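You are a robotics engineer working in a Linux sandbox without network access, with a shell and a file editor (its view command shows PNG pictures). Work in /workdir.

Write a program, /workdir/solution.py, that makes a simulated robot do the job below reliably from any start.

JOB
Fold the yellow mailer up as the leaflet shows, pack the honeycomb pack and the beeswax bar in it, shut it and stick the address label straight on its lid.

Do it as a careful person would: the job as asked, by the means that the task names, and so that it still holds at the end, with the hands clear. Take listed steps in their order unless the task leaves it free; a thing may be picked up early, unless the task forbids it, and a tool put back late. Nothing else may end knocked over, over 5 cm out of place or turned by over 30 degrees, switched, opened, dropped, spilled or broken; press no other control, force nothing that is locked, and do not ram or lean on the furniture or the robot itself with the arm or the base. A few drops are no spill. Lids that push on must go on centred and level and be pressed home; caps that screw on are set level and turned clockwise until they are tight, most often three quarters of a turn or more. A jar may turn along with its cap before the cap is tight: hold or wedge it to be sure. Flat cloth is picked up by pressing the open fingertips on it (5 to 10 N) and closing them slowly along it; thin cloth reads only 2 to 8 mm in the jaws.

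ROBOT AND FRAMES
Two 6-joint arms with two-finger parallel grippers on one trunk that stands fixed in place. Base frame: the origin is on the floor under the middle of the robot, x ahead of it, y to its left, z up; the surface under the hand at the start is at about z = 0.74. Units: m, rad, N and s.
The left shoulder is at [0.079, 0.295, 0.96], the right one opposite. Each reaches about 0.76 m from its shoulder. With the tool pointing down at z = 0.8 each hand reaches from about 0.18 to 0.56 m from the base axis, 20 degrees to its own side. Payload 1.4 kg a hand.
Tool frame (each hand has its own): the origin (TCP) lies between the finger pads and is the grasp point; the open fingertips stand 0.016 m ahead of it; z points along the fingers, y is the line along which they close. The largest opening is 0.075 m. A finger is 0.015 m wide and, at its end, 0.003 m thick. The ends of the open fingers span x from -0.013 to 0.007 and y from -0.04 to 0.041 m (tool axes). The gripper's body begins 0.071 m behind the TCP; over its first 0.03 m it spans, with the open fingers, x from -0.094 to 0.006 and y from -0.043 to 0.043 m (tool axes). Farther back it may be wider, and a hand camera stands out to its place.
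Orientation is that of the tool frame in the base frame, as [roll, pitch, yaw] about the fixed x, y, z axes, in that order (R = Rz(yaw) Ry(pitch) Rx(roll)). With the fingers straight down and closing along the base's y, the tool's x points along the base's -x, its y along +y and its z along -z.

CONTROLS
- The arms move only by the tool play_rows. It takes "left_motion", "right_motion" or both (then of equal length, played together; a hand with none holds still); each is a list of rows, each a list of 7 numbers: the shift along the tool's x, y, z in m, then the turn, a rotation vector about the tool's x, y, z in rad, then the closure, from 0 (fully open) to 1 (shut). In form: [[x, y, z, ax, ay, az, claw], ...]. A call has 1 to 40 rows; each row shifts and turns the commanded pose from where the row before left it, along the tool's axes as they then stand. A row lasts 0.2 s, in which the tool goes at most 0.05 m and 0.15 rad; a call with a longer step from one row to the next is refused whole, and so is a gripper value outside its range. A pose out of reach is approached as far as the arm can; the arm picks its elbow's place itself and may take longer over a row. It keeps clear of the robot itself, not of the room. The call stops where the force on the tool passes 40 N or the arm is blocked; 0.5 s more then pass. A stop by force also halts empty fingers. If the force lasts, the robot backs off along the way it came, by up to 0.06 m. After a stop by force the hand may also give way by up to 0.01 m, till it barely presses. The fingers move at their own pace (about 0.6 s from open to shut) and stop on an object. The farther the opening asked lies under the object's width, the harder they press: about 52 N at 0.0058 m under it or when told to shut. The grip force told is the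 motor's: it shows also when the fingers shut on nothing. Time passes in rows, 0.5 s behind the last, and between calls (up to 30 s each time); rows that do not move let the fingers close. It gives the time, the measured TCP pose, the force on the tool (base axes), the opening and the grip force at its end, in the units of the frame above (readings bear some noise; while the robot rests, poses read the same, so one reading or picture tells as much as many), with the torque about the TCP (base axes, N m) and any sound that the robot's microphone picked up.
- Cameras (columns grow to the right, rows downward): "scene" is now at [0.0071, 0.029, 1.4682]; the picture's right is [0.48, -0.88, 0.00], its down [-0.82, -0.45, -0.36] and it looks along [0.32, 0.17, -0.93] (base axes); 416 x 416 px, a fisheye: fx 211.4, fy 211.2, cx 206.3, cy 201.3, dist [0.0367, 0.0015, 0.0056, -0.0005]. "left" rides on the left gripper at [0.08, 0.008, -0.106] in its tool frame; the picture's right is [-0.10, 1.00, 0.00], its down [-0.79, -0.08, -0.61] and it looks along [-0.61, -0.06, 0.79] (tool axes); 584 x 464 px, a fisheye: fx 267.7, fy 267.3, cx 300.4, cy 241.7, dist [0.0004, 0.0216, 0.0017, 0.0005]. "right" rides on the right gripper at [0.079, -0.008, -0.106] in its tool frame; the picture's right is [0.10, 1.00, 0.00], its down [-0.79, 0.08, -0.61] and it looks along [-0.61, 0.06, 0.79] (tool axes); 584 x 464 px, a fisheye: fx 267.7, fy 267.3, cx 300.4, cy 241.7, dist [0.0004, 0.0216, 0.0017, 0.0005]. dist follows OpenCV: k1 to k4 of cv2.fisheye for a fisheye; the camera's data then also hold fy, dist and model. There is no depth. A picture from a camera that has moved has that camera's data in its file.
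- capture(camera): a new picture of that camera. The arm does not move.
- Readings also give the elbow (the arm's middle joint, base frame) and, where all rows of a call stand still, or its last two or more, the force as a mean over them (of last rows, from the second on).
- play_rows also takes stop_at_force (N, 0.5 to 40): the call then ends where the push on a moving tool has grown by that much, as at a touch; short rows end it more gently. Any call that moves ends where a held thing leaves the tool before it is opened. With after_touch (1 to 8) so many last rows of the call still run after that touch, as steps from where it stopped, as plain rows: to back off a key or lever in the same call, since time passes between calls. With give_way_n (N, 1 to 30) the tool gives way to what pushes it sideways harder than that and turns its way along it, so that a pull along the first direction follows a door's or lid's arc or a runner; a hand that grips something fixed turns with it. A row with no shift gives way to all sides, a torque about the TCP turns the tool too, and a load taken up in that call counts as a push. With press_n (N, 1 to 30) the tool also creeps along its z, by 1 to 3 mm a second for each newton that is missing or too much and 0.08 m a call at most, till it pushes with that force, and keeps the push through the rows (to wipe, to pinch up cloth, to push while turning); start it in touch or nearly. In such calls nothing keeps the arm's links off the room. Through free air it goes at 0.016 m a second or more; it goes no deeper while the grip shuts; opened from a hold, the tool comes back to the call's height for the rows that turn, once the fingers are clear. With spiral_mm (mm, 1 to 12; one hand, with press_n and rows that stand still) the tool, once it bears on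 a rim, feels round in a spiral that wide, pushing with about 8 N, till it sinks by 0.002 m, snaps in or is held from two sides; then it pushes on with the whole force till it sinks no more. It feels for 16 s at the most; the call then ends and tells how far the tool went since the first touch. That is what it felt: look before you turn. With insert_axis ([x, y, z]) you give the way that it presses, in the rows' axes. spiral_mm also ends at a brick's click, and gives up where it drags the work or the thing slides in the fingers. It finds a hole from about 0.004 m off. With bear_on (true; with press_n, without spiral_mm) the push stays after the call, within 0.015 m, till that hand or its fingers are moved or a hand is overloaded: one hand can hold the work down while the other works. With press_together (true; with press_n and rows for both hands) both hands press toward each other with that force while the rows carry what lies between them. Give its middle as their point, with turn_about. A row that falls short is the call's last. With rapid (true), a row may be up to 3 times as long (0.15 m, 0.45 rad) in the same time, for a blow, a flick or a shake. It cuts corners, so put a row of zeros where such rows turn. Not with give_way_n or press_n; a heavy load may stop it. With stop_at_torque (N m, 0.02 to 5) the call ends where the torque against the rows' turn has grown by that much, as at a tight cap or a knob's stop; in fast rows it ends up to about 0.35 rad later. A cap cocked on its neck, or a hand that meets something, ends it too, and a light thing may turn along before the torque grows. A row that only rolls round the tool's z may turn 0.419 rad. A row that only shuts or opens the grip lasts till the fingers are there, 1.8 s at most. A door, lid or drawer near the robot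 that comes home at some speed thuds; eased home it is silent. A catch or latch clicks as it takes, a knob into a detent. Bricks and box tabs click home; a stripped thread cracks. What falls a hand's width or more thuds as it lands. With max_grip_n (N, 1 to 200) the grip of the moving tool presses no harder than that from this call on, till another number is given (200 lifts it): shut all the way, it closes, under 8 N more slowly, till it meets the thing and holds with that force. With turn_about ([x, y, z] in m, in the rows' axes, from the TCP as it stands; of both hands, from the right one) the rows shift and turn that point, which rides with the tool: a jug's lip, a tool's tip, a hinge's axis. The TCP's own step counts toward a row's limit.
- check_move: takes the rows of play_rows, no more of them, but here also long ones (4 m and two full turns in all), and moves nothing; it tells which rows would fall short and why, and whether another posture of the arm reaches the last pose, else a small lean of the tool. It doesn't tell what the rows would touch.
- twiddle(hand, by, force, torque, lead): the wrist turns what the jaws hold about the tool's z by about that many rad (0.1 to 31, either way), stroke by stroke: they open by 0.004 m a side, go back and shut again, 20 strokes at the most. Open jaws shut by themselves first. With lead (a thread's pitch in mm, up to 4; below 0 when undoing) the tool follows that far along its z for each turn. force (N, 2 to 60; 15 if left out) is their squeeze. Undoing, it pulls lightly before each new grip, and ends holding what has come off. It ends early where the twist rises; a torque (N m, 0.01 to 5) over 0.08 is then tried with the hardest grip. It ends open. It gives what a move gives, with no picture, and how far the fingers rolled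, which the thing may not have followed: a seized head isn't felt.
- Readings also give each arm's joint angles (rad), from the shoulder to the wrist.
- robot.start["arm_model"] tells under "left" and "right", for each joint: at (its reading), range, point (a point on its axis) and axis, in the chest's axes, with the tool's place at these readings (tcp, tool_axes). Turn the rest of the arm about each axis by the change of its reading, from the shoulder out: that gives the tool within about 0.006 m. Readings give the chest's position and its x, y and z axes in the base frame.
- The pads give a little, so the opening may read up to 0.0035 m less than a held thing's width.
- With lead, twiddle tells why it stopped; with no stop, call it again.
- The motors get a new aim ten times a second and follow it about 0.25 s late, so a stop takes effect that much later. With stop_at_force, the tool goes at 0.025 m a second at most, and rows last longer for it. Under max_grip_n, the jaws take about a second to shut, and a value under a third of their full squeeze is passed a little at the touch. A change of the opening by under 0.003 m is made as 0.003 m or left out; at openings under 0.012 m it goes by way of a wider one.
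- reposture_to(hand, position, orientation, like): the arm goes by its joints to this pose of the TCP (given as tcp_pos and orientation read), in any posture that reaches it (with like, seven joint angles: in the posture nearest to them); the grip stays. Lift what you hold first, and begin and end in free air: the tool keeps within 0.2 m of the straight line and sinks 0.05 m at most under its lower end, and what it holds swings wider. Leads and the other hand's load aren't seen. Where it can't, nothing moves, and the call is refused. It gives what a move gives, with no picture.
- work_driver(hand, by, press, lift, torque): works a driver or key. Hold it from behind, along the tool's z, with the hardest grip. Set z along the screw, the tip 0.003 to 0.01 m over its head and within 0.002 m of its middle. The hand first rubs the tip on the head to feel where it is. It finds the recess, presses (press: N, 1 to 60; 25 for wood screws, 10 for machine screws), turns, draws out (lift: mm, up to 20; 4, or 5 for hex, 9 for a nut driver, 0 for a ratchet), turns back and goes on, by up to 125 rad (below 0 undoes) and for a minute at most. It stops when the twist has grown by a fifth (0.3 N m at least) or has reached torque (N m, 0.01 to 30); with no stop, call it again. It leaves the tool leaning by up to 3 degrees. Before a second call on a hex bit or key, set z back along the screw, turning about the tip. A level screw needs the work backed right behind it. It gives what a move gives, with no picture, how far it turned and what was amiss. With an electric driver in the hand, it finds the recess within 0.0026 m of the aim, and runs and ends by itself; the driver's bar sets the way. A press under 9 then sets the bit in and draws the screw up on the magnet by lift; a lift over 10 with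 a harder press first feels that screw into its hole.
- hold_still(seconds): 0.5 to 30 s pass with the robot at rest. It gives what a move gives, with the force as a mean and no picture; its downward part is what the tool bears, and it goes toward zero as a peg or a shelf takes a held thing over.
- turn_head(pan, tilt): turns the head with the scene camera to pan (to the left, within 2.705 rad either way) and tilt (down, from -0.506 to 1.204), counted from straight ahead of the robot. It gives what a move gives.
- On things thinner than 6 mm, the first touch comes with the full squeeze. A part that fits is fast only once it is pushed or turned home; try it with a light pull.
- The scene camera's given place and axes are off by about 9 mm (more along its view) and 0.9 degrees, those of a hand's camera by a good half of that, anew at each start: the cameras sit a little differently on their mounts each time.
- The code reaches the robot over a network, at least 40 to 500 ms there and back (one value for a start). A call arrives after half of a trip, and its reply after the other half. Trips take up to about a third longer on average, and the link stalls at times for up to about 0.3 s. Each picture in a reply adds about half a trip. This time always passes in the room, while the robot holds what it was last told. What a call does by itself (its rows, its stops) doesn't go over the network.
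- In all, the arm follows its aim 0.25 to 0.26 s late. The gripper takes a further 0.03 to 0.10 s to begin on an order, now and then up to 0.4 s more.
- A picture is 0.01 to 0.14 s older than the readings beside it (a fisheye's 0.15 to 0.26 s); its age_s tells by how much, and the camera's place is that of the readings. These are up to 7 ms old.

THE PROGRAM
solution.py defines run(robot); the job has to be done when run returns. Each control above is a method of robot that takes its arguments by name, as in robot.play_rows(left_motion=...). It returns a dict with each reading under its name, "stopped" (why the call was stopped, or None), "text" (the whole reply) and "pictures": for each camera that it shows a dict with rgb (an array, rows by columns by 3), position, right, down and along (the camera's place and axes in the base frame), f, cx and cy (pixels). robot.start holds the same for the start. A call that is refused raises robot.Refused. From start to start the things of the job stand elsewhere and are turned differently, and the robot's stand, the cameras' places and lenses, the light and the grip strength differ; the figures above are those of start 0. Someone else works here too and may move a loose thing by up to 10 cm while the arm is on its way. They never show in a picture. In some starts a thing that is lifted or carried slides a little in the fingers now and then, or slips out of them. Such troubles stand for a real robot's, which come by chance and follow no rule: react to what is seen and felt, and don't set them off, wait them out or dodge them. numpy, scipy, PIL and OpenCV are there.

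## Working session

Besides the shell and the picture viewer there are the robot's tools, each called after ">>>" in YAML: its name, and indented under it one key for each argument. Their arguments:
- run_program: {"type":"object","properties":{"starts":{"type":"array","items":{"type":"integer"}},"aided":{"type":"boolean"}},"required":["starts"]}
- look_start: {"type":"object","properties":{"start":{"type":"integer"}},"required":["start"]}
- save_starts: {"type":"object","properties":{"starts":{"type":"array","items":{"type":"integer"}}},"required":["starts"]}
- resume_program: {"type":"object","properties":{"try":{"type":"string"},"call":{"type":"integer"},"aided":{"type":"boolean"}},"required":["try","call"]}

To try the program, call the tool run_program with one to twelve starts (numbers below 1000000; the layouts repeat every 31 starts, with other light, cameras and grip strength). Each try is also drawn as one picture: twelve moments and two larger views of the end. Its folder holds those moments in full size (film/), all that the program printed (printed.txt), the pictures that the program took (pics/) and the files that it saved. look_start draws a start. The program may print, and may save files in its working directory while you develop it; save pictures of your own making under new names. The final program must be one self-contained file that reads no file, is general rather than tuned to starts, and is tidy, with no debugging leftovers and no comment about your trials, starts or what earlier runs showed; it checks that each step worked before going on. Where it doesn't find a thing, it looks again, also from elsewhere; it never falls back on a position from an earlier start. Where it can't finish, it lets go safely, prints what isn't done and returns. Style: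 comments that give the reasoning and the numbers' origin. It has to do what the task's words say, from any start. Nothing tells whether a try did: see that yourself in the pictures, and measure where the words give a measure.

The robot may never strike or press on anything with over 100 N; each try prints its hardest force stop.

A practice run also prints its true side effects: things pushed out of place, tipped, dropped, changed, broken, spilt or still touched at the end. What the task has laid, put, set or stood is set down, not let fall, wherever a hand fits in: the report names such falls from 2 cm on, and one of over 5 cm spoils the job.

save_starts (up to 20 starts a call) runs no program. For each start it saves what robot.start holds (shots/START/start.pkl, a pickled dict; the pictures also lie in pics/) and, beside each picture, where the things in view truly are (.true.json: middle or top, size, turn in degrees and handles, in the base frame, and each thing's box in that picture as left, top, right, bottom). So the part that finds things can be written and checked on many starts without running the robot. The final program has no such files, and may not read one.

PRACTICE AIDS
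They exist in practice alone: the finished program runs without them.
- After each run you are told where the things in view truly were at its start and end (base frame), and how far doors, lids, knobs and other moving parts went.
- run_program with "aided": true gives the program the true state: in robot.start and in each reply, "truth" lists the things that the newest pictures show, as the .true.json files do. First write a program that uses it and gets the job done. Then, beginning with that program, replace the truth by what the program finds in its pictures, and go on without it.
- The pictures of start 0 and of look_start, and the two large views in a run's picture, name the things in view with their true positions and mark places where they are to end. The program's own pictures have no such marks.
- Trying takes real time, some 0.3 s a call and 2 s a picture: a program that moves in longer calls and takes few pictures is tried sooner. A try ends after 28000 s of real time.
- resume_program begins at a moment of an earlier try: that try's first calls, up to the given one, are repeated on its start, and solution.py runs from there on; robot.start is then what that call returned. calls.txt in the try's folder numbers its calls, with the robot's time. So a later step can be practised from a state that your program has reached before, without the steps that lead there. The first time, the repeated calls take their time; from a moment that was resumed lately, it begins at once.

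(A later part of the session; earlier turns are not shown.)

```bash
cd /workdir/dev; sed -n 1,270p p_ops.py
```

```text
OTHER = {"left": "right", "right": "left"}
SETTLE = 7.0
SLIDING = 0.5
X, Y = np.array([1.0, 0, 0]), np.array([0, 1.0, 0])
PLATFORM = skin(block((0.1, 0.14), (-0.4, 0.4), (0.85, 0.9)), 0.015)


def gap(points, tree):
    return min(tree.query(points, distance_upper_bound=0.04)[0].min(), 0.04)


class Room:
    """How much room a hand has, as a part of what it needs: 25 mm to the robot, 10 mm to card and things, 15 mm over the table."""

    def __init__(self, arm, hard, soft):
        self.arm = arm
        self.hard, self.soft = cKDTree(np.vstack([PLATFORM] + hard)), cKDTree(np.vstack([PLATFORM] + soft))

    def at(self, q, claw, tips=True):
        points = self.arm.shape(q, claw)
        low = points[:, 2] if tips else points[np.linalg.norm(points - self.arm.aim_at(q, claw).p, axis=1) > 0.06, 2]
        return min(gap(points, self.hard) / 0.025, gap(points, self.soft) / 0.01, (low.min() - TABLE) / 0.015)

    def best(self, choices, aims=lambda choice: choice):
        """The first of the choices whose aims are all in reach and have room, else the one that has most."""
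        best = (-np.inf, None)
        for choice in choices:
            room = 1.0
            for aim in aims(choice):
                q = self.arm.posture(aim)
                room = min(room, -9 if q is None else self.at(q, aim.claw, False))
                if room <= best[0]:
                    break
            if room > best[0]:
                best = (room, choice)
            if room >= 1:
                break
        self.left = best[0]
        if best[0] < 0.8: print("tight", self.arm.name, Dev.job.tag, round(best[0], 2))
        return best[1]


class Job:
    def __init__(self, robot):
        self.rig = Rig(robot)
        self.arms = self.rig.arms
        self.box = None
        self.tag = ""
        self.edge = 0.25
        self.things = {}

    def room(self, hand, folds=(None,), beside=None, but=()):
        """The room left by the card in some states (but for the panels worked on) and by the other hand at some aims."""
        other = self.arms[OTHER[hand]]
        beside = [other.aim] if beside is None else beside
        return Room(self.arms[hand], [other.sweep(beside)] if beside else [],
                    [fold if isinstance(fold, np.ndarray) else self.box.standing(fold, but) for fold in folds] + [thing.points() for name, thing in self.things.items() if name not in but])

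    def travel(self, hand, goal):
        """Go through free air. Lines between postures stay in reach; detours lead over the top or round by the shoulder."""
        arm, room = self.arms[hand], self.room(hand)
        start = arm.aim
        near = lambda aim, q=arm.q_home: arm.solve(aim.tip(), aim.R, q)[0]
        first, last = arm.q_goal, near(goal)
        ends = min(1, room.at(first, start.claw) * 0.9, room.at(last, goal.claw) * 0.9)
        lifts = [(0, 0, 0), (0, 0, 0.06), (0, 0, 0.13), (-0.05, -SIGN[hand] * 0.06, 0.08), (0, -SIGN[hand] * 0.12, 0.1), (0, 0, 0.22)]
        outs, ins = [near(start.but(np.array(d)), first) for d in lifts], [near(goal.but(np.array(d)), last) for d in lifts]
        middles = [[], [near(self.ready(hand))], [near(self.ready(hand).but(UP * 0.1))]]
        routes = [[first, a] + m + [b, last] for a in outs for b in ins for m in middles]
        known = {}

        def leg(a, b):
            if (id(a), id(b)) not in known:
                n = int(np.abs(b - a).max() / 0.05) + 2
                known[id(a), id(b)] = min(room.at(q, start.claw if a is first else goal.claw) for q in np.linspace(a, b, n))
            return known[id(a), id(b)]

        best = (-np.inf, None)
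        for route in sorted(routes, key=lambda r: np.linalg.norm(np.diff(r, axis=0), axis=1).sum()):
            least = np.inf
            for a, b in zip(route, route[1:]):
                least = min(least, leg(a, b))
                if least <= best[0]:
                    break
            else:
                best = (least, route)
                if least >= ends:
                    break
        if best[0] < ends: print("tight travel", hand, self.tag, round(best[0], 2), round(ends, 2))
        path = []
        for a, b in zip(best[1], best[1][1:]):
            p, q = arm.aim_at(a, 0), arm.aim_at(b, 0)
            n = int(np.ceil(max(np.linalg.norm(q.p - p.p) / 0.04, np.linalg.norm(rotvec(p.R.T @ q.R)) / 0.125, np.abs(b - a).max() / 0.15) - 0.02))
            path += [arm.aim_at(q, start.claw if a is first else goal.claw) for q in np.linspace(a, b, n + 1)[1:]]
        self.rig.go(hand, *path, goal, step=0.049, turn=0.148)

    def ready(self, hand):
        return Aim([0.33, -SIGN[hand] * 0.33, TABLE + 0.16], DOWN, 0)

    def park(self, *hands):
        """Back out of the work along the fingers, then go aside."""
        for hand in hands or HANDS:
            aim = self.arms[hand].aim
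            if aim.push.any():
                aim = aim.but(push=np.zeros(3))
                self.rig.go(hand, aim, aim.but(-aim.R[:, 2] * 0.01 + UP * 0.015))
            self.travel(hand, self.ready(hand).but(claw=aim.claw))

    def against(self, hand, *path, **options):
        """Push along the table while the hand that holds the card pushes back as hard, so that the card stays put."""
        other = self.arms[OTHER[hand]].aim
        back = [other.but(push=np.r_[-aim.push[:2], other.push[2]]) for aim in path]
        self.rig.move({hand: path, OTHER[hand]: back}, **options)

    def hold(self, hand, spots, work, folds):
        aim = self.over_spot(hand, spots, work, folds)
        if aim is not self.arms[hand].aim:
            self.rig.go(hand, aim, aim.but(push=-UP * 18), step=0.008, rest=1)
            self.show("hold", hand)

    def over_spot(self, hand, spots, work, folds, height=0.02):
        """Get ready to pin the card to the table at one of some spots, leaning so as to leave room for the other hand's
        aims (work) and for the card on its way (folds)."""
        arm, room = self.arms[hand], self.room(hand, [None] + folds, work)
        poses = []
        for i, spot in enumerate(spots):
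            for yaw in range(-120, 121, 20):
                for pitch in (0, 15, 30, 42):
                    for lean in (0, -15, 15, -30, 30, -42, 42):
                        R = tool(rz(yaw) @ Y, rz(yaw) @ -X, lean, pitch)
                        tilt = np.degrees(np.arccos(-R[2, 2]))
                        if tilt < 51:
                            poses.append((tilt + 8 * i, Aim(self.box.p(*spot, CARD), R, 1, TIP + [0.006, -0.003 * np.sign(R[2, 1]), 0])))
        pressing = arm.aim.push[2] < 0
        aim = room.best([arm.aim] * int(pressing) + [aim for _, aim in sorted(poses, key=lambda pose: pose[0])], lambda aim: [aim, aim.but(UP * height)])
        if aim is arm.aim:
            return aim
        if pressing:
            self.rig.go(hand, arm.aim.but(push=np.zeros(3)), arm.aim.but(UP * 0.02, push=np.zeros(3)))
        print("hold", round(room.left, 2), self.box.local(aim.p), aim.R[:, 2], aim.R[:, 0])
        self.travel(hand, aim.but(UP * height))
        return aim

    def swing(self, hand, name, hinge, camera, least, marks):
        """Aims for the outer finger of the half open hand along an arc about a crease that lies on the table."""
        hinge, out, camera = self.box.p(*hinge, CARD / 2), self.box.R @ [*PANELS[name][2], 0], self.box.R @ camera

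        def arc(angle, radius, push=0.0, lean=10, opening=30, drive=0.0, tilt=None):
            R = tool(-out, camera, lean, pitch if tilt is None else tilt)
            c, s = np.cos(np.radians(angle)), np.sin(np.radians(angle))
            along, normal = out * c + UP * s, out * s - UP * c
            return Aim(hinge + (along * radius + normal * CARD / 2) / 1000, R, claw(opening), fingertip(R, out, opening), -along * push - normal * drive)

        pitch = self.room(hand, beside=[], but=[name]).best(range(least, 51, 3), lambda t: [arc(*mark, tilt=t) for mark in marks])
        print("pitch", name, pitch)
        return arc

    def crack(self, hand, name, hinge, length, top, push):
        """A flat panel leaves no gap for a finger. Its edge is lifted by friction, which sets the crease by a few degrees."""
        arc = self.swing(hand, name, hinge, -Y, 0, [(0, length + 9), (top, length)])
        arm, start = self.arms[hand], arc(0, length + 6)
        self.travel(hand, start.but(UP * 0.025))
        for _ in range(3):
            self.rig.go(hand, start.but(UP * 0.02), start.but(UP * 0.012), start.but(UP * 0.003), start.but(-UP * 0.002), step=0.006, rest=1)
            self.show("touch", hand)
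            level = UP * (arm.where()[2] - start.p[2])
            self.against(hand, *[arc(0, length - 1, push).but(level - UP * deep / 1000) for deep in (2.2, 2.0, 1.7, 1.4, 1.1)])
            self.show("pushed", hand)
            self.against(hand, arc(0, length - 1, push).but(level),
                         *[arc(a, length - 1, push).but(level + UP * (0.001 + a / 12000)) for a in np.linspace(5, top, 7)])
            self.show("cracked", hand)
            slipped = (arm.where() - arm.aim.p) @ unit(arm.aim.push) > 0.0085
            self.against(hand, arc(top, length + 7).but(level), arc(top / 2, length + 9).but(level))
            self.show("let", hand)
            if not slipped:
                break
        return level

    def over_fold(self, hand, name, arc, near, angle, drive):
        """Card keeps 0.6 of a fold that is held for some seconds, so a right angle takes a fold of about 155 degrees."""
        self.box.angles[name] = angle
        path = [arc(a, near, 0, np.clip(20 - (a - 60) / 5, 10, 20), 30, drive) for a in np.linspace(60, angle, 9)]
        self.against(hand, arc(48, near - 1, 1, 20, 30, drive), *path[:4], step=0.012)
        self.show("half", hand)
        self.against(hand, *path[4:], step=0.012)
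        self.show("folded", hand)
        self.rig.wait(SETTLE)
        self.box.angles[name] = 0.6 * angle
        self.against(hand, *[arc(a, near + 2) for a in np.linspace(angle - 10, 0.6 * angle - 20, 5)], step=0.02)
        self.show("free", hand)
        self.rig.go(hand, self.arms[hand].aim.but(UP * 0.03))

    def back_ear(self, side):
        s, name, length, near, angle = SIGN[side], side + " back ear", 53.8, 42, 157
        hinge, marks = (s * 94.7, 82), [(0, length + 7, 0, 20), (45, near, 0, 20), (90, near), (130, near), (angle, near)]
        arc = self.swing(side, name, hinge, -Y, 10, marks)
        self.hold(OTHER[side], [(-s * 55, 25), (-s * 70, 30)], [arc(*mark) for mark in marks], [{name: a} for a in np.linspace(0, angle, 16)])
        level = self.crack(side, name, hinge, length, 42, 7) + UP * 0.002
        self.rig.go(side, arc(0, length + 5, 0, 20).but(level), step=0.008, rest=1)
        self.against(side, *[arc(a, length - 4 - a / 4, 3.5, 20).but(level) for a in range(0, 37, 6)], step=0.01)
        self.show("raised", side)
        self.over_fold(side, name, arc, near, angle, 0)

    def crack_side(self, side):
        self.crack(side, side + " inner", (SIGN[side] * 157, -7), 61, 52, 8)
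        self.rig.go(side, self.arms[side].aim.but(UP * 0.02))

    def on_ear(self, side, back, pitch, opening):
        """The hand astride a back ear that is folded in, with the back wall at some angle."""
        name = side + " back ear"
        p = self.box.on(name, (SIGN[side] * 130.7, 93, 0), {"back": back, name: 90})[0]
        return Aim(p, self.box.R @ tool(X, -Y, 0, pitch), claw(opening))

    def least_pitch(self, side):
        return self.room(side, beside=[], but=[side + " back ear"]).best(range(0, 31, 3), lambda t: [self.on_ear(side, 0, t, 30)])

    def pinch(self, hand, aim, depth=0.03, shut=None):
        self.travel(hand, aim.but(-aim.R[:, 2] * depth))
        self.rig.go(hand, aim, step=0.015)
        self.rig.go(hand, shut or aim.but(claw=1), rest=1)
        self.show("pinched", hand)

    def let_go(self, hand, depth=0.045):
        aim = self.arms[hand].aim.but(claw=claw(25), push=np.zeros(3))
        self.rig.go(hand, aim, rest=2)
        self.show("let go", hand)
        self.rig.go(hand, aim.but(-aim.R[:, 2] * depth), step=0.02)

    def crack_front(self):
        """The front wall's crease is too stiff for a lift by friction. So the left hand pins the wall to the table,
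        and the right hand swings all the rest of the blank up by an ear."""
        box, angle = self.box, 42
        ear = self.on_ear("right", 0, self.least_pitch("right"), 30)
        hinge, Q = box.p(0, -59, CARD / 2), lambda a: rot(box.R @ X * np.radians(a))
        tipped = lambda a: ear.but(claw=1).turned(hinge, Q(a))
        floor = (FACES["floor"] @ box.R.T / 1000 + box.p(0, 0, 0) - hinge) @ Q(angle + 5).T + hinge
        self.park("right")
        self.hold("left", [(-15, -81)], [tipped(a) for a in (0, angle / 2, angle)], [floor])
        self.pinch("right", ear)
        pin = self.arms["left"].aim
        self.rig.go("right", *[tipped(a) for a in np.linspace(0, angle, 13)], step=0.012, rest=12)
        self.show("tipped", "left", "right")
        self.rig.go("right", *[tipped(a) for a in np.linspace(angle, 20, 4)], step=0.02)
        self.rig.go("left", pin.but(push=np.zeros(3)), pin.but(UP * 0.035, push=np.zeros(3)))
        self.rig.go("right", *[tipped(a) for a in np.linspace(20, 0, 4)], step=0.015)
        self.show("laid", "right")
        box.angles["front"] = 16
        self.let_go("right")

    def front(self):
        near, angle = 45.5, 152
        marks = [(0, 64, 0, 25, 50), (0, near, 0, 25, 50), (45, near, 0, 20), (90, near), (130, near), (angle, near)]
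        arc = self.swing("left", "front", (-62, -59), -X, 18, marks)
        self.park("left")
        self.hold("right", [(40, 22), (60, 22)], [arc(*mark) for mark in marks], [{"front": a} for a in np.linspace(0, angle, 16)])
        before = arc(*marks[0]).but(UP * 0.004)
        self.travel("left", before.but(UP * 0.025))
        self.rig.go("left", before, step=0.01)
        self.against("left", arc(0, near + 2, 1, 25, 50).but(UP * 0.004), step=0.008)
        self.show("under", "left")
        self.against("left", *[arc(a, near, 3, 25 - a / 8, 50 - a / 2, min(a / 5, 3)).but(UP * 0.003) for a in range(0, 37, 6)], step=0.01)
        self.show("raised", "left")
        self.over_fold("left", "front", arc, near, angle, 4)

    def front_ear(self, side):
        """The ear stands in the air, so the hand pinches it and turns it with the wrist. The wall is held a little short
        of upright, which keeps the ear's lower edge off the floor."""
        box, s, name, last = self.box, SIGN[side], side + " front ear", 156
```

```bash
cd /workdir/dev; sed -n 271,513p p_ops.py
```

```text
        def aim(angle, opening=0):
            p, R = box.on(name, (s * 130.7, -96, 0), {"front": 87, name: angle})
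            x, z = R[:, 0] * -s, R[:, 1]
            return Aim(p, np.c_[x, cross(z, x), z], claw(opening))

        # the wrist's range may not reach back to the ear's angle; the closing jaws then turn the ear the first bit
        astride = lambda angle: aim(angle, 45).but(p=aim(-3).p)
        first = self.room(side, beside=[], but=[name, "front"]).best(range(-3, 40, 3), lambda a: [astride(a)])
        self.hold(OTHER[side], [(-s * 40, 22), (-s * 60, 22)], [astride(first)] + [aim(a, 15) for a in np.linspace(30, last, 13)], [{name: a} for a in (45, 90)])
        self.pinch(side, astride(first), shut=aim(first))
        for angles in ((first, 60), (60, 120), (120, last)):
            self.rig.go(side, *[aim(a) for a in np.linspace(*angles, 5)], step=0.01, turn=0.14)
            self.show("ear", side)
        self.rig.wait(SETTLE)
        self.rig.go(side, *[aim(a) for a in np.linspace(last, 90, 6)], step=0.015, turn=0.14)
        box.angles[name] = 90
        self.let_go(side, 0.03)

    def raise_back(self):
        box = self.box
        least = max(self.least_pitch(side) for side in HANDS)
        steps = int(np.ceil(90 / (52 - least)))
        turn, side = 90 / steps, HANDS[steps % 2]
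        first = max(least, 47 - turn)
        self.park()
        for back in np.arange(steps) * turn:
            self.pinch(side, self.on_ear(side, back, first, 30))
            if back:
                self.let_go(OTHER[side])
                self.park(OTHER[side])
            self.rig.go(side, *[self.on_ear(side, back + b, first + b, 0).but(push=-UP * 5) for b in np.linspace(0, turn, 9)], step=0.012)
            box.angles["back"] = back + turn
            self.show("up", side)
            side = OTHER[side]
        self.bear_down("right")

    def bear_down(self, hand):
        """A hand that pinches a side of the box presses it down, and twists so as to press the far side down too."""
        aim = self.arms[hand].aim
        self.rig.go(hand, aim.but(R=rot(self.box.R @ Y * -SIGN[hand] * 0.06) @ aim.R, push=-UP * 10), rest=1)
        self.show("bear", hand)

    def astride(self, side, x, z, lean, opening):
        s = SIGN[side]
        R = self.box.R @ tool(-s * X, -Y, lean, 30)
        return Aim(self.box.p(s * x, -14, z), R, claw(opening), fingertip(R, self.box.R @ (-s * X), opening))

    def roll(self, side):
        box, s, arm = self.box, SIGN[side], self.arms[side]
        aim = lambda *at: self.astride(side, *at)
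        self.travel(side, aim(232, 34, 35, 0))
        path = [(213, 7, 35, 0), (206, 22, 35, 0), (194, 35, 35, 0), (178, 47, 35, 0), (150, 68, 38, 0), (120, 82, 40, 15), (98, 84, 40, 35),
                (78, 78, 40, 50), (64, 62, 40, 52), (60, 48, 30, 46), (59, 34, 15, 42), (61, 24, 0, 39), (73, 15, 0, 27)]
        self.rig.go(side, aim(227, 7, 35, 0), step=0.012)
        self.show("beside", side)
        for part in (path[:4], path[4:8], path[8:]):
            self.rig.go(side, *[aim(*at) for at in part], step=0.008)
            self.show(str(part[-1][:2]), side)
        for z in (10, 8, 8):
            self.rig.go(side, aim(76, z + 1, 0, 26), aim(94.5, z, 0, 0), step=0.004, rest=3, max_grip_n=200)
            self.show("shut", side)
            if arm.width < 0.0105:
                break
        self.rig.go(side, aim(94.5, z, 0, 0), rest=2, max_grip_n=7)
        self.show("eased", side)
        self.rig.go(side, aim(94.5, 4, 0, 0).but(push=arm.aim.R[:, 2] * 18), step=0.004, rest=2)
        self.show("wiped", side)
        self.rig.go(side, aim(94.5, 6, 0, 0))
        self.rig.go(side, aim(82, 7, 0, 25), rest=2, max_grip_n=200)
        self.show("open", side)
        self.rig.go(side, aim(82, 75, 0, 25), rest=1)
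        self.rig.go(side, aim(92, 72, 0, 0), rest=1)
        self.rig.go(side, aim(92, 61, 0, 0), aim(92, 61, 0, 0).but(push=-UP * 15), step=0.005, rest=2)
        self.show("pressed", side)
        self.rig.go(side, aim(92, 61, 0, 0), aim(92, 75, 0, 0))
        self.show("off", side)
        box.angles.update({f"{side} {name}": 90 for name in ("outer", "top", "inner")})

    def pinch_wall(self, side):
        self.pinch(side, Aim(self.box.p(SIGN[side] * 94.5, -14, 34), self.box.R @ tool(X, -Y, 0, 30), claw(35)), 0.045)

    def carry(self, hand, x, y, yaw):
        """Slide the box by the hand that pinches it."""
        old, new, aim = self.box, Box(x, y, yaw, self.box.angles), self.arms[hand].aim
        self.rig.go(hand, aim.but(p=new.p(*old.local(aim.p)), R=new.R @ old.R.T @ aim.R), step=0.012, turn=0.05, rest=1)
        self.box = new
        self.show("carried", hand)

    def grips(self, thing, goal):
        """Ways to hold a thing across its width, each where it stands and at the goal; upright hands come first."""
        for pitch in range(0, 41, 8):
            for off in (0, 12):
                for here in (1, -1):
                    for there in (1, -1):
                        yield [Aim(at.p(way * off, 0, 7), rz(at.yaw) @ tool(Y, way * X, 0, pitch), claw(opening), TIP + [0.006, 0, 0])
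                               for at, way, opening in ((thing, here, 75), (goal, there, thing.size[1] + 10))]

    def shift(self, hand, name, goal, over=0.025):
        arm, thing = self.arms[hand], self.things[name]
        take, put = self.room(hand, but=[name]).best(self.grips(thing, goal), lambda pair: pair + [pair[0].but(UP * 0.04), pair[1].but(UP * over)])
        print("grip", take.R[:, 2], put.R[:, 2])
        self.travel(hand, take.but(UP * 0.04))
        self.rig.go(hand, take, step=0.012)
        self.rig.go(hand, take.but(claw=1), rest=5, max_grip_n=25)
        self.show("taken", hand)
        del self.things[name]
        arm.load = (thing.points() - take.tip()) @ take.R + TIP
        self.rig.go(hand, take.but(UP * 0.025, claw=1), step=0.012)
        self.travel(hand, put.but(UP * over, claw=1))
        self.show("over", hand)
        self.rig.go(hand, put.but(UP * 0.015, claw=1), step=0.015)
        self.rig.go(hand, put.but(claw=1), step=0.005, rest=1)
        self.show("down", hand)
        arm.load, self.things[name] = Arm.load, goal
        self.rig.go(hand, put, rest=2, max_grip_n=200)
        self.rig.go(hand, put.but(UP * over), step=0.015)

    def pack(self):
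        for name, x in (("bar", 42), ("pack", -30)):
            spot = self.box.p(x, 4, CARD)
            self.shift("left", name, Thing(*spot[:2], self.box.yaw + 90, self.things[name].size, spot[2]), 0.072)

    def on_lid(self, side, x, y, z, opening):
        """The hand comes from its own side, with the blades' sloping edges about upright, astride the plane of the upright lid."""
        return Aim(self.box.p(SIGN[side] * x, y, z), self.box.R @ tool(Y, SIGN[side] * X, 0, 50), claw(opening), TIP - [0.006, 0, 0])

    def wing(self, side):
        """The front finger goes round the wing's crease; the other then lies behind the lid, and the jaws finish the fold."""
        box, s, holder = self.box, SIGN[side], OTHER[side]

        def aim(angle, force=0.0, reach=35):
            c, n = np.cos(np.radians(angle)), np.sin(np.radians(angle))
            y = 59 - reach * n - CARD / 2
            opening = min(55, 59 + CARD / 2 - y + (167 - angle) / 3.5)
            return self.on_lid(side, 87 + reach * c, y + opening / 2, 136, opening).but(push=box.R @ [-s * n, -c, 0] * force)

        def both(*path):
            grip = self.arms[holder].aim
            back = [grip.but(push=-aim.push, twist=cross(aim.push, aim.p - grip.p)) for aim in path]
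            self.rig.move({side: path, holder: back}, step=0.008)
            self.show("wing", side, holder)

        self.pinch(holder, self.on_lid(holder, 55, 59, 160, 40), 0.075)
        self.travel(side, aim(-16, 0, 75))
        self.rig.go(side, aim(-35, 0, 43), step=0.015)
        both(aim(-12, 1.5), aim(8, 3), aim(35, 3))
        both(aim(65, 3), aim(95, 3))
        both(aim(120, 3), aim(140, 3))
        both(aim(155, 2), aim(167, 0, 34))
        self.rig.wait(4)
        self.show("held", side)
        both(aim(150, 0, 31), aim(125, 0, 30), aim(100, 0, 30))
        both(aim(60, 0, 33), aim(30, 0, 60))
        box.angles[side + " wing"] = 96
        self.let_go(holder, 0.075)

    def tuck(self):
        box = self.box
        R = box.R @ tool(-X, -Y, 30, 10)
        rim = Aim(box.p(94.5, -25, 61), R, 1, TIP + [0.006, -0.003 * np.sign(R[2, 1]), 0])
        self.travel("right", rim.but(UP * 0.015))
        self.rig.go("right", rim, rim.but(push=-UP * 10), step=0.006, rest=1)
        self.show("hold", "right")
        grip = self.on_lid("left", 45, 59, 205, 40)
        turned = lambda angle: grip.but(claw=1).turned(box.p(0, 59, 174), rot(box.R @ X * np.radians(angle)))
        last = self.room("left", but=["tuck"]).best(range(86, 59, -2), lambda a: [turned(a)])
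        print("tuck to", last)
        self.pinch("left", grip, 0.04)
        self.rig.go("left", *[turned(a) for a in np.linspace(0, last, 10)], step=0.012)
        self.show("tuck", "left")
        self.rig.wait(4)
        box.angles["tuck"] = 0.63 * (last - 13)
        self.rig.go("left", *[turned(a) for a in np.linspace(last, box.angles["tuck"], 5)], step=0.015)
        self.let_go("left", 0.04)

    def close(self):
        box, lean = self.box, 12

        def cup(lid, tuck, reach, spare=0.0, moment=180.0, off=0.0):
            p, _ = box.on("tuck", (-25, 231.7 + reach, -CARD / 2 - off), {"lid": lid, "tuck": tuck})
            R = box.R @ tool(Y, -X, lean, 15)
            depth = reach * np.sin(np.radians(tuck))
            opening = (depth + CARD / 2 * (1 - np.cos(np.radians(tuck))) + spare) / np.cos(np.radians(lid - lean))
            return Aim(p, R, claw(opening), fingertip(R, box.R @ -Y, opening), -UP * moment / 40)

        def press(lid, reach, force=0.0, off=0.0):
            R = box.R @ tool(Y, -X, 3, 15)
            p, _ = box.on("lid", (-25, 117 + reach, -CARD / 2 - off), {"lid": lid})
            return Aim(p, R, claw(72), fingertip(R, box.R @ Y, 72), -UP * force)

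        self.travel("left", cup(0, 40, 43, 20, 0, 14))
        bias = np.zeros(3)

        def steer(*path):
            nonlocal bias
            self.rig.go("left", *[aim.but(bias) for aim in path], step=0.008)
            self.show(f"cup {bias * 1000 @ box.R} {box.local(path[-1].p)}", "left")
            bias = np.clip(bias + 0.7 * (path[-1].p - self.arms["left"].where()), -0.025, 0.025) * [1, 1, 0] * (Dev.calls > Dev.first + 5)

        for path in ([(0, 40, 43, 20, 0), (13, 47, 43, 18, 70), (17, 55, 43, 15, 150)], [(20, 65, 42, 12), (24, 80, 41, 9)], [(28, 92, 40, 5)], [(32, 100, 39, 0)], [(37, 105, 38, -2)],
                     [(43, 108, 37, -3)], [(49, 110, 36, -3)], [(55, 111, 35, -3)], [(60, 112, 34, -3)], [(65, 112, 33, -3)], [(70, 112, 32, -3)]):
            steer(*[cup(*at) for at in path])
            if Dev.true and Dev.true.angles["tuck"] < path[-1][1] - 30: return
        bias *= 0.5
        steer(press(71, 62, 2))
        steer(press(80, 64, 3))
        self.rig.go("left", press(90, 66, 6), step=0.005, rest=3)
        self.show("home", "left")
        self.rig.go("left", press(90, 66), press(90, 66, 0, 35), step=0.01, rest=3)
        box.angles.update(lid=90, tuck=90)
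        self.show("shut", "left")
        self.park()
        self.show("parked")

    def drag(self, poses, force=8.0):
        """Slide the blank through some poses. One hand's fingertips cannot turn it, so both hands press, far apart."""
        box = self.box
        poses = [Box(*pose, box.angles) for pose in [(box.x, box.y, box.yaw)] + poses]
        spots = box.spots()
        tracks = np.array([spots @ b.R.T / 1000 + b.p(0, 0, 0) for b in poses])
        fit = tracks[..., 0].min(0) > self.edge + 0.025
        cost = {}
        for hand, arm in self.arms.items():
            reach = np.linalg.norm((tracks - arm.point[0])[..., :2], axis=2)
            cost[hand] = np.where(fit & (reach.min(0) > 0.27), np.maximum(reach.max(0) - 0.46, 0) ** 2 * 8, 9)
        apart = (tracks[:, :, None, 1] - tracks[:, None, :, 1]).min(0)
        score = np.minimum(apart, 0.2) - 0.1 * apart - cost["left"][:, None] - cost["right"]
        chosen = dict(zip(HANDS, np.unravel_index(np.argmax(score), score.shape)))
        paths = {}
        for hand in HANDS:
            track = tracks[:, chosen[hand]]
            make = lambda pitch: [Aim(p, tool(SIGN[hand] * Y, -X, 15, pitch), 1, TIP + [0.006, -0.003 * SIGN[hand], 0]) for p in track]
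            paths[hand] = self.room(hand, beside=[]).best(make(pitch) for pitch in range(0, 51, 3))
            self.travel(hand, paths[hand][0].but(UP * 0.02))
        self.rig.move({h: [p[0], p[0].but(push=-UP * force)] for h, p in paths.items()}, step=0.01)
        self.show("press", *HANDS)
        # the table's friction is fed forward, or the soft arms would trail by a centimetre or two
        pull = lambda a, b: b.but(push=(-UP + SLIDING * (b.p - a.p) / max(np.linalg.norm(b.p - a.p), 0.001)) * force)
        self.rig.move({h: [pull(a, b) for a, b in zip(p, p[1:])] for h, p in paths.items()}, step=0.012, rest=1)
        self.box = poses[-1]
        self.show("dragged", *HANDS)
        self.rig.move({h: [p[-1].but(push=-UP * force), p[-1], p[-1].but(UP * 0.03)] for h, p in paths.items()})
```

```bash
cd /workdir/dev; cat e.py; echo ------; cat x_dev.py; echo ------; cat mk.py; echo -----; cat dry.py; echo ----; cat util.py; cat last.sh lg.sh
```

```text
def stages(job):
    def things():
        for n,(x,y,yaw,*size) in dict(feeder=(0.421,-0.353,-125,120,118,76),label=(0.385,-0.329,-125,50,80,76),bar=(0.333,0.31,158,75,32,20),pack=(0.346,0.441,-119,84,57,27)).items():
            if not isinstance(job.things.get(n),Thing): job.things[n]=Thing(x,y,yaw,size)
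    things()
    def init():
        for h in HANDS: job.arms[h].err=np.array(CAL23[h]); job.rig.anchor(h)
        job.rig.robot.turn_head(pan=0,tilt=1.2)
        job.box=Box(0.359,-0.012,-89.3)
        things()
        job.park()
    def L(f,*a): return lambda:(true_locate(job),f(*a))
    def turn(x,y,yaw):
        while True:
            b=job.box; m0=b.p(0,40,0); m1=Box(x,y,yaw).p(0,40,0); P=[]; n=np.ceil(abs(yaw-b.yaw)/50+1e-6)
            for t in np.linspace(0,1/n,7)[1:]:
                a=b.yaw+(yaw-b.yaw)*t; c=m0+(m1-m0)*t-rz(a)@[0,0.04,0]; P.append((c[0],c[1],a))
            job.drag(P); true_locate(job)
            if n==1: break
        job.park()
    def shift():
        job.pinch_wall('left'); job.let_go('right'); job.park('right'); job.carry('left',0.39,0.07,-90); job.bear_down('left')
    def spy(target,beside,dist=0.09):
        C=[]
        for down in(20,30,40,50):
            for az in(-110,-100,-90,-80,-70,-60):
                for roll in(60,-60,90,-90,110,-110):
                    z=rz(az)@ry(down)@X;x=rot(z*np.radians(roll))@unit(-UP+z*z[2]);C.append(Aim(target-z*dist-x*0.035,np.c_[x,cross(z,x),z],0))
        job.travel('left',job.room('left',beside=beside).best(C,lambda a:[a]))
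    def pic(tag):
        r=job.rig.robot.capture(camera='left');job.show(tag,'right')
        t=[t for t in r.get('truth',[]) if t['name']=='address label']
        if t: print('   label',t[0]['centre'],t[0]['yaw'],t[0]['tilt'],t[0]['foot_top_z'],t[0]['size'])
    def label():
        L=Thing(0.385,-0.329,-125,(50,80,1),0.815);g=job.rig
        def grip(y,z,tilt,opening,cam=None):
            R=rz(L.yaw)@tool(Y,(cam or way)*X,90-tilt,0); return Aim(L.p(0,y,z),R,claw(opening))
        way=job.room('right',but=['label','feeder']).best((1,-1),lambda c:[grip(-22,2,45,36,c)])
        spy(L.p(0,-15,15),[grip(-22,2,45,36),grip(-35,90,45,0)],0.1)
        a=grip(-22,2,45,36)
        job.travel('right',a.but(-a.R[:,2]*0.04));pic('before')
        g.go('right',a,step=0.012,rest=1);pic('at')
        g.go('right',a.but(claw=claw(16)),rest=1);pic('half')
        g.go('right',a.but(claw=1),rest=1);pic('shut')
        for y,z in((-25,10),(-30,25),(-35,50),(-35,90)):
            g.go('right',grip(y,z,45,0),step=0.006,rest=1);pic(f'lift{z}')
        g.wait(2);pic('hang')
    def lay():
        g=job.rig;box=job.box;A=job.arms['right'];top=61.5
        def scn(tag,*h):
            job.show(tag,*h)
            r=job.rig.robot.capture(camera='left')
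            t=[t for t in r.get('truth',[]) if t['name']=='address label']
            if t: print('   label',box.local(np.array(t[0]['centre'])),round(t[0]['yaw']-box.yaw),t[0]['tilt'],(np.array(t[0]['foot_top_z'])-0.74)*1000)
        tip,R=A.pose();c=(np.array([0.370,-0.316,0.883])-tip)@R*1000;print('in hand',c);out=c[2]+40
        way=np.sign(R[:,0]@rz(-125)@X)
        def grip(y,z,tilt,opening=0): return Aim(box.p(21,y,top+z),box.R@tool(Y,way*X,90-tilt,0),claw(opening))
        T=40;first=grip(40-out*np.cos(np.radians(T+4)),out*np.sin(np.radians(T+4))+15,T);last=grip(40-out+1.5,8,T)
        room=job.room('left',beside=[last.but(claw=claw(14))],but=['lid','left wing','right wing','tuck'])
        C=[Aim(box.p(15,24,top),box.R@tool(rz(yaw)@Y,rz(yaw)@-X,0,pitch),1,TIP+[0.006,0,0]) for pitch in(30,40,50) for yaw in(0,-15,-30)]
        dab=room.best(C,lambda a:[a,a.but(-a.R[:,2]*0.05)]);print(dab.R)
        job.travel('left',dab.but(-dab.R[:,2]*0.11+box.R@Y*0.02,claw=0))
        job.travel('right',first);scn('over','right')
        g.go('right',first.but(-UP*0.015),step=0.005,rest=1);scn('touch','right')
        for z in(25,10):
            g.go('right',grip(40-np.sqrt(out**2-1.15*z*z),z,T),step=0.004,rest=1);scn(f'z{z}','right')
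        g.go('left',dab.but(-dab.R[:,2]*0.02),rest=1);g.go('left',dab,dab.but(push=-UP*12),step=0.005,rest=2);scn('dab','left','right')
        a=A.aim;g.go('right',a.but(a.R[:,1]*np.sign(a.R[2,1])*0.006,claw=claw(12)),rest=2);scn('open','right')
        a=A.aim
        for d in(8,16,26,40):
            g.go('right',a.but(box.R@-Y*d/1000),step=0.004,rest=1);scn(f'back{d}','right','left')
        job.park('right');g.go('left',dab,dab.but(UP*0.02));scn('off','left')
        for y in(-28,-3):
            d=dab.but(box.R@Y*(y-24)/1000);g.go('left',d.but(UP*0.02));g.go('left',d,d.but(push=-UP*10),step=0.008,rest=2);scn(f'dab{y}','left');g.go('left',d,d.but(UP*0.02))
        scn('end','left')
    return [('init',init),('drag',L(turn,0.395,0.01,-90)),('rbe',L(job.back_ear,'right')),('cf',L(job.crack_front)),('front',L(job.front)),('lfe',L(job.front_ear,'left')),('lbe',L(job.back_ear,'left')),
      ('lc',L(job.crack_side,'left')),('swap',L(job.park,'right')),('rfe',L(job.front_ear,'right')),('rc',L(job.crack_side,'right')),
      ('raise',L(job.raise_back)),('lr',L(job.roll,'left')),('shift',L(shift)),('rr',L(job.roll,'right')),('go',L(lambda:(job.let_go('left'),job.park()))),('pack',L(job.pack)),
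      ('rw',L(job.wing,'right')),('lw',L(job.wing,'left')),('tuck',L(job.tuck)),('close',L(job.close)),('look',L(job.show,'end')),('label',label),('lay',lay)]
------

import pickle, os, base64
np.set_printoptions(precision=1, suppress=True, linewidth=170)
_log=open('log.txt','w')
def print(*a):
    _log.write(' '.join(str(x) for x in a)+'\n'); _log.flush()
CAL23= {'left': [-0.00859, -0.00335, 0.0029, -0.00616, -0.035, -0.03432, 0.01141, -0.00484, 0.00382, -0.00326, -0.00169, -0.0, -0.01266, -0.0008, 0.00595, 0.0024, -0.00246, 0.00248], 'right': [0.00056, 0.00233, 0.00771, 0.01328, -0.00236, -0.02443, -0.01015, -0.00852, 0.00025, 0.00671, 0.00073, 0.00116, -0.00323, -0.00493, -0.00214, 0.00082, -0.00023, -0.00127]}
def pname(n):
    n=n[14:]
    return {'front wall':'front','back wall':'back','tuck flap':'tuck'}.get(n) or n.replace('lid wing','wing').replace('wall top','top').replace(' wall','')
def short(n): return n if ' ' not in n else n[0].upper()+''.join(w[0] for w in n.split()[1:])
class Dev:
    keys=set(); first=0; true=None; shown={}; rec=[]; calls=0; job=None; extra=''
def read_truth(reply):
    T=reply.get('truth')
    if not T: return
    if Dev.true is None: Dev.true=Box(0,0,0)
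    B=Dev.true; P=[];Q=[]
    for t in T:
        if t['name']=='yellow mailer': B.x,B.y=t['centre'][:2]; B.yaw=t['yaw']; B.tilt=t['tilt']; P.append((0,0)); Q.append(t['centre'][:2])
        elif 'now' in t: B.angles[pname(t['name'])]=t['now']
    fr=B.frames()
    for t in T:
        if 'now' in t:
            n=pname(t['name']); R,o=fr[n]; a=PANELS[n][1]
            if n in('front','back','lid','tuck') or n.split()[1] in('outer','top','inner'): P.append((R@[*a,0]+o)[:2]/1000); Q.append(t['pivot'][:2])
    if len(P)>=4:
        P=np.array(P)@[1,1j];Q=np.array(Q)@[1,1j]; r=np.sum((Q-Q.mean())*np.conj(P-P.mean())); r/=abs(r); o=Q.mean()-r*P.mean()
        B.x,B.y,B.yaw=o.real,o.imag,np.degrees(np.angle(r))
def snap(job,q,w):
    b=Dev.true or job.box
    if b: Dev.rec.append(dict(q=q,w=w,box=(b.x,b.y,b.yaw,dict(b.angles)),tag=job.tag))
class Spy:
    def __init__(s,r): s.r=r; s.start=r.start; s.Refused=r.Refused
    def __getattr__(s,n):
        def f(**k):
            o=getattr(s.r,n)(**k); Dev.calls+=1; read_truth(o)
            for l in o['text'].split('\n'):
                if any(w in l for w in('sound','heard','click','thud','slip','left the')): print('  >>',l[:200])
            if Dev.job and n!='capture':
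                for q,w in o.get('trace',[({h:np.array(o[h+'_joint angles'])[JOINTS] for h in HANDS},{h:o[h+'_grip_width'] for h in HANDS})]): snap(Dev.job,q,w)
            return o
        return f
def show(job,tag,*hands):
    B=Dev.true
    if B is None: return
    o=[f'{len(Dev.rec)-1} {tag}']; M=job.box
    for h in hands:
        a=job.arms[h]; o.append(f"{h[0]}:{M.local(a.where())} lag{M.R.T@(a.where()-a.aim.p)*1000} F{M.R.T@a.force}"+(f" w{a.width*1000:.1f} g{job.rig.reply[h+'_finger_force']:.0f}" if job.rig.reply[h+'_finger_force']>1 else ''))
    d=M.local(B.p(0,0,0)); dy=(B.yaw-M.yaw+180)%360-180
    if np.hypot(*d[:2])>1.5 or abs(dy)>0.7: o.append(f'M({d[0]:.0f},{d[1]:.0f},{dy:.0f})')
    if getattr(B,'tilt',0): o.append(f'tilt{B.tilt}')
    for n,v in B.angles.items():
        if abs(v-Dev.shown.get(n,0))>=1.5: o.append(f'{short(n)}={v:.0f}'); Dev.shown[n]=v
    print(*o)
Job.show=show
def true_locate(job):
    job.rig.robot.capture(camera='scene')
    if Dev.true:
        if job.box: job.show('located')
        job.box=Box(Dev.true.x,Dev.true.y,Dev.true.yaw,Dev.true.angles)
def save_state(job,name):
    st=dict(calls=Dev.calls,true=Dev.true and vars(Dev.true),box=job.box and vars(job.box),shown=Dev.shown,
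            things={k:vars(v) for k,v in job.things.items()},more={k:v for k,v in vars(job).items() if k not in('rig','arms','box','eyes','things')},eyes={k:v for k,v in vars(job.eyes).items() if k not in('rig','job')} if hasattr(job,'eyes') else None,
            arms={h:{k:(vars(v) if k=='aim' else v) for k,v in vars(a).items()} for h,a in job.arms.items()})
    pickle.dump(st,open(f'state_{name}.pkl','wb'))
def mk(cls,d):
    o=cls.__new__(cls); vars(o).update(d); return o
EXPECT=dict(rbe=['right back ear'],lbe=['left back ear'],lfe=['left front ear'],rfe=['right front ear'],front=['front'],lr=['left inner'],rr=['right inner'],rw=['right wing'],lw=['left wing'])
def run(robot):
    t0=time.time(); robot=Spy(robot); st=STATE and pickle.loads(base64.b64decode(STATE))
    if st and 'arm_model' not in robot.start: robot.start['arm_model']=MODEL; robot.start.setdefault('chest position',[0,0,0.96])
    job=Job(robot); Dev.job=job
    if st:
        Dev.first=Dev.calls=st['calls']; Dev.true=st['true'] and mk(Box,st['true']); job.box=st['box'] and mk(Box,st['box']); Dev.shown=st['shown']; vars(job).update(st['more']); job.things={k:mk(Thing,v) for k,v in st.get('things',{}).items()}
        if st.get('eyes'): vars(job.eyes).update(st['eyes'])
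        for h,d in st['arms'].items(): vars(job.arms[h]).update(d); job.arms[h].aim=mk(Aim,d['aim'])
        if getattr(robot.r,'dry',0)==1: robot.r.load(job); Dev.true=None
    try:
        for name,f in stages(job):
            if name not in RUN: continue
            save_state(job,name); job.tag=name; print('==',name,job.rig.reply['time'],Dev.calls,round(time.time()-t0)); f()
            if Dev.true and name in EXPECT:
                bad=[(k,Dev.true.angles[k]) for k in EXPECT[name] if Dev.true.angles[k]<70]
                if bad: print('FAILED',bad); break
        save_state(job,'end')
    finally:
        pickle.dump(dict(rec=Dev.rec,err={h:a.err for h,a in job.arms.items()}),open('rec.pkl','wb'))
------
"""mk.py FROM TO [RUN [STATE]] : build dev solution running stages FROM..TO, resuming from RUN's state"""
import sys,re,glob,base64,pickle,os
os.chdir('/workdir/dev')
src=''.join(open(f).read() for f in('p_core.py','p_box.py','p_see.py','p_ops.py','x_dev.py','e.py') if os.path.exists(f))
names=re.findall(r"\('(\w+)',",src[src.rindex('return [('):])
run=names[names.index(sys.argv[1]):names.index(sys.argv[2])+1]
state=None;model=None
if len(sys.argv)>3:
    d=glob.glob(f'/workdir/runs/{int(sys.argv[3]):03d}_*')[0];b=open(f'{d}/state_{sys.argv[4] if len(sys.argv)>4 else sys.argv[1]}.pkl','rb').read();state=base64.b64encode(b).decode()
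    print('resume',os.path.basename(d),'call',pickle.loads(b)['calls']);model=pickle.load(open('/workdir/shots/23/start.pkl','rb'))['arm_model']
open('../solution.py','w').write(src+f'\nRUN={run}\nSTATE={state!r}\nMODEL={model!r}\n')
-----
"""kinematic stand-in for the robot: checks reach, row limits and clearances"""
import sys,os,pickle,importlib.util,numpy as np
from scipy.spatial.transform import Rotation as Rot
os.makedirs('/tmp/dry',exist_ok=True);os.chdir('/tmp/dry')
def loadsol(path='/workdir/solution.py'):
    sp=importlib.util.spec_from_file_location('sol',path);m=importlib.util.module_from_spec(sp);sp.loader.exec_module(m);return m
class Fake:
    dry=1
    class Refused(Exception): pass
    def __init__(s,S,start):
        s.S=S;s.start=start;s.r=dict(start,text='');s.t=0;s.n=0
        s.a={h:S.Arm(h,start) for h in('left','right')};s.w={h:0.075 for h in s.a};s.real={h:a.q for h,a in s.a.items()}
        row=S.Arm.row;s.plan={h:[] for h in s.a}
        def spy(a,aim):
            o=row(a,aim);s.plan[a.name].append((o,a.q_goal,aim));return o
        S.Arm.row=spy
    def load(s,job):
        for h,a in job.arms.items(): s.a[h].cmd=a.cmd;s.real[h]=s.a[h].q=a.q_goal;s.w[h]=0.075*(1-a.aim.claw);s.r.update({h+'_joint angles':list(np.insert(a.q_goal,2,0)),h+'_grip_width':s.w[h]})
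    def play_rows(s,left_motion=None,right_motion=None,**k):
        s.n+=1;M={h:r for h,r in(('left',left_motion),('right',right_motion)) if r};n=len(left_motion or right_motion);assert n<=40;tr=[]
        for i in range(n):
            for h,rows in M.items():
                r=np.array(rows[i]);assert np.linalg.norm(r[:3])<=0.05 and np.linalg.norm(r[3:6])<=0.15 and 0<=r[6]<=1,r
                a=s.a[h];p,R=a.cmd;p=p+R@r[:3];R=R@s.S.rot(r[3:6]);a.cmd=(p,R);s.w[h]=0.075*(1-r[6])
                for o,q,aim in s.plan[h]:
                    if o is rows[i]: s.real[h]=q;a.last=aim
            tr.append((dict(s.real),dict(s.w)))
        for h in M:
            a=s.a[h];q=list(s.real[h]);p,R=a.chain(s.real[h])[:2];q.insert(2,0);z=a.last.p[2]
            s.r.update({h+'_tcp_pos':list(p),h+'_orientation':list(Rot.from_matrix(R).as_euler('xyz')),h+'_joint angles':q,h+'_grip_width':s.w[h],h+'_wrist_force':list(np.array([0,0,max(0,(0.7425-z)*3000)])-a.last.push)})
            s.plan[h]=s.plan[h][-200:]
        s.t+=0.2*n+0.8;s.r.update(stopped=None,time=s.t);return dict(s.r,trace=tr[::-2][::-1])
    def reposture_to(s,**k): return dict(s.r)
    def hold_still(s,seconds): s.t+=seconds;return dict(s.r)
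    def turn_head(s,**k): return dict(s.r)
    def capture(s,camera): return dict(s.r)
if __name__=='__main__':
    S=loadsol();f=Fake(S,pickle.load(open(f'/workdir/shots/{sys.argv[1]}/start.pkl','rb')))
    S.run(f);print('time',round(f.t),'calls',f.n)
    os.system('grep "reach" log.txt | head -12; python3 /workdir/dev/view.py /tmp/dry')
----
import json,pickle,numpy as np,cv2
from PIL import Image
def load(path):
    j=json.load(open(path.replace('.png','.json')))
    p={k:(np.array(v) if isinstance(v,list) else v) for k,v in j.items()}
    p['rgb']=np.array(Image.open(path).convert('RGB'))
    return p
def project(p,P):
    P=np.asarray(P,float)
    d=P-p['position']
    x=d@p['right'];y=d@p['down'];z=d@p['along']
    r=np.hypot(x,y);th=np.arctan2(r,z);k=p['dist'];t2=th*th
    td=th*(1+t2*(k[0]+t2*(k[1]+t2*(k[2]+t2*k[3]))))
    s=td/np.maximum(r,1e-9)
    return np.stack([p['cx']+p['f']*x*s,p['cy']+p['fy']*y*s],-1)
def ray(p,uv):
    uv=np.asarray(uv,float)
    x=(uv[...,0]-p['cx'])/p['f'];y=(uv[...,1]-p['cy'])/p['fy']
    td=np.hypot(x,y);th=td.copy();k=p['dist']
    for _ in range(10):
        t2=th*th
        th=td/(1+t2*(k[0]+t2*(k[1]+t2*(k[2]+t2*k[3]))))
    s=np.sin(th)/np.maximum(td,1e-9)
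    return (x*s)[...,None]*p['right']+(y*s)[...,None]*p['down']+np.cos(th)[...,None]*p['along']
def hit(p,uv,z):
    r=ray(p,uv);t=(z-p['position'][2])/r[...,2]
    return p['position']+r*t[...,None]
def rect(p,o,ex,ey,w,h,res):
    u,v=np.meshgrid((np.arange(w)-w/2)*res,(np.arange(h)-h/2)*res)
    P=np.array(o)+u[...,None]*np.array(ex)+v[...,None]*np.array(ey)
    m=project(p,P).astype(np.float32)
    return cv2.remap(p['rgb'],m[...,0],m[...,1],cv2.INTER_CUBIC)
def truth(s):
    T={}
    for c in ['scene','left','right']:
        for t in json.load(open(f'/workdir/shots/{s}/pics/000_{c}.true.json'))['things']: T[t['name']]=t
    return T
def start(s): return pickle.load(open(f'/workdir/shots/{s}/start.pkl','rb'))
def sheet(ims,cols,path,scale=1):
    ims=[np.array(Image.open(m).convert('RGB')) if isinstance(m,str) else m for m in ims]
    if scale!=1: ims=[cv2.resize(m,None,fx=scale,fy=scale,interpolation=cv2.INTER_AREA if scale<1 else cv2.INTER_CUBIC) for m in ims]
    h=max(m.shape[0] for m in ims);w=max(m.shape[1] for m in ims)
    W=np.zeros((h*((len(ims)+cols-1)//cols),w*cols,3),np.uint8)
    for i,m in enumerate(ims): W[i//cols*h:i//cols*h+m.shape[0],i%cols*w:i%cols*w+m.shape[1]]=m
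    Image.fromarray(W).save(path)
ls -d /workdir/runs/*|sort -V|tail -${1:-1}
# compact log of the newest run
cat $(/workdir/dev/last.sh)/log.txt | grep -v "^pitch\|^hold\|touch\| let \|located$" | sed -E 's/([0-9])\.[0-9]? /\1 /g; s/([0-9])\.[0-9]?\]/\1]/g; s/\[ +/[/g; s/ +/ /g; s/ \]/]/g; s/ w0 g3[0-9]//g' | cut -c1-${1:-170}
```

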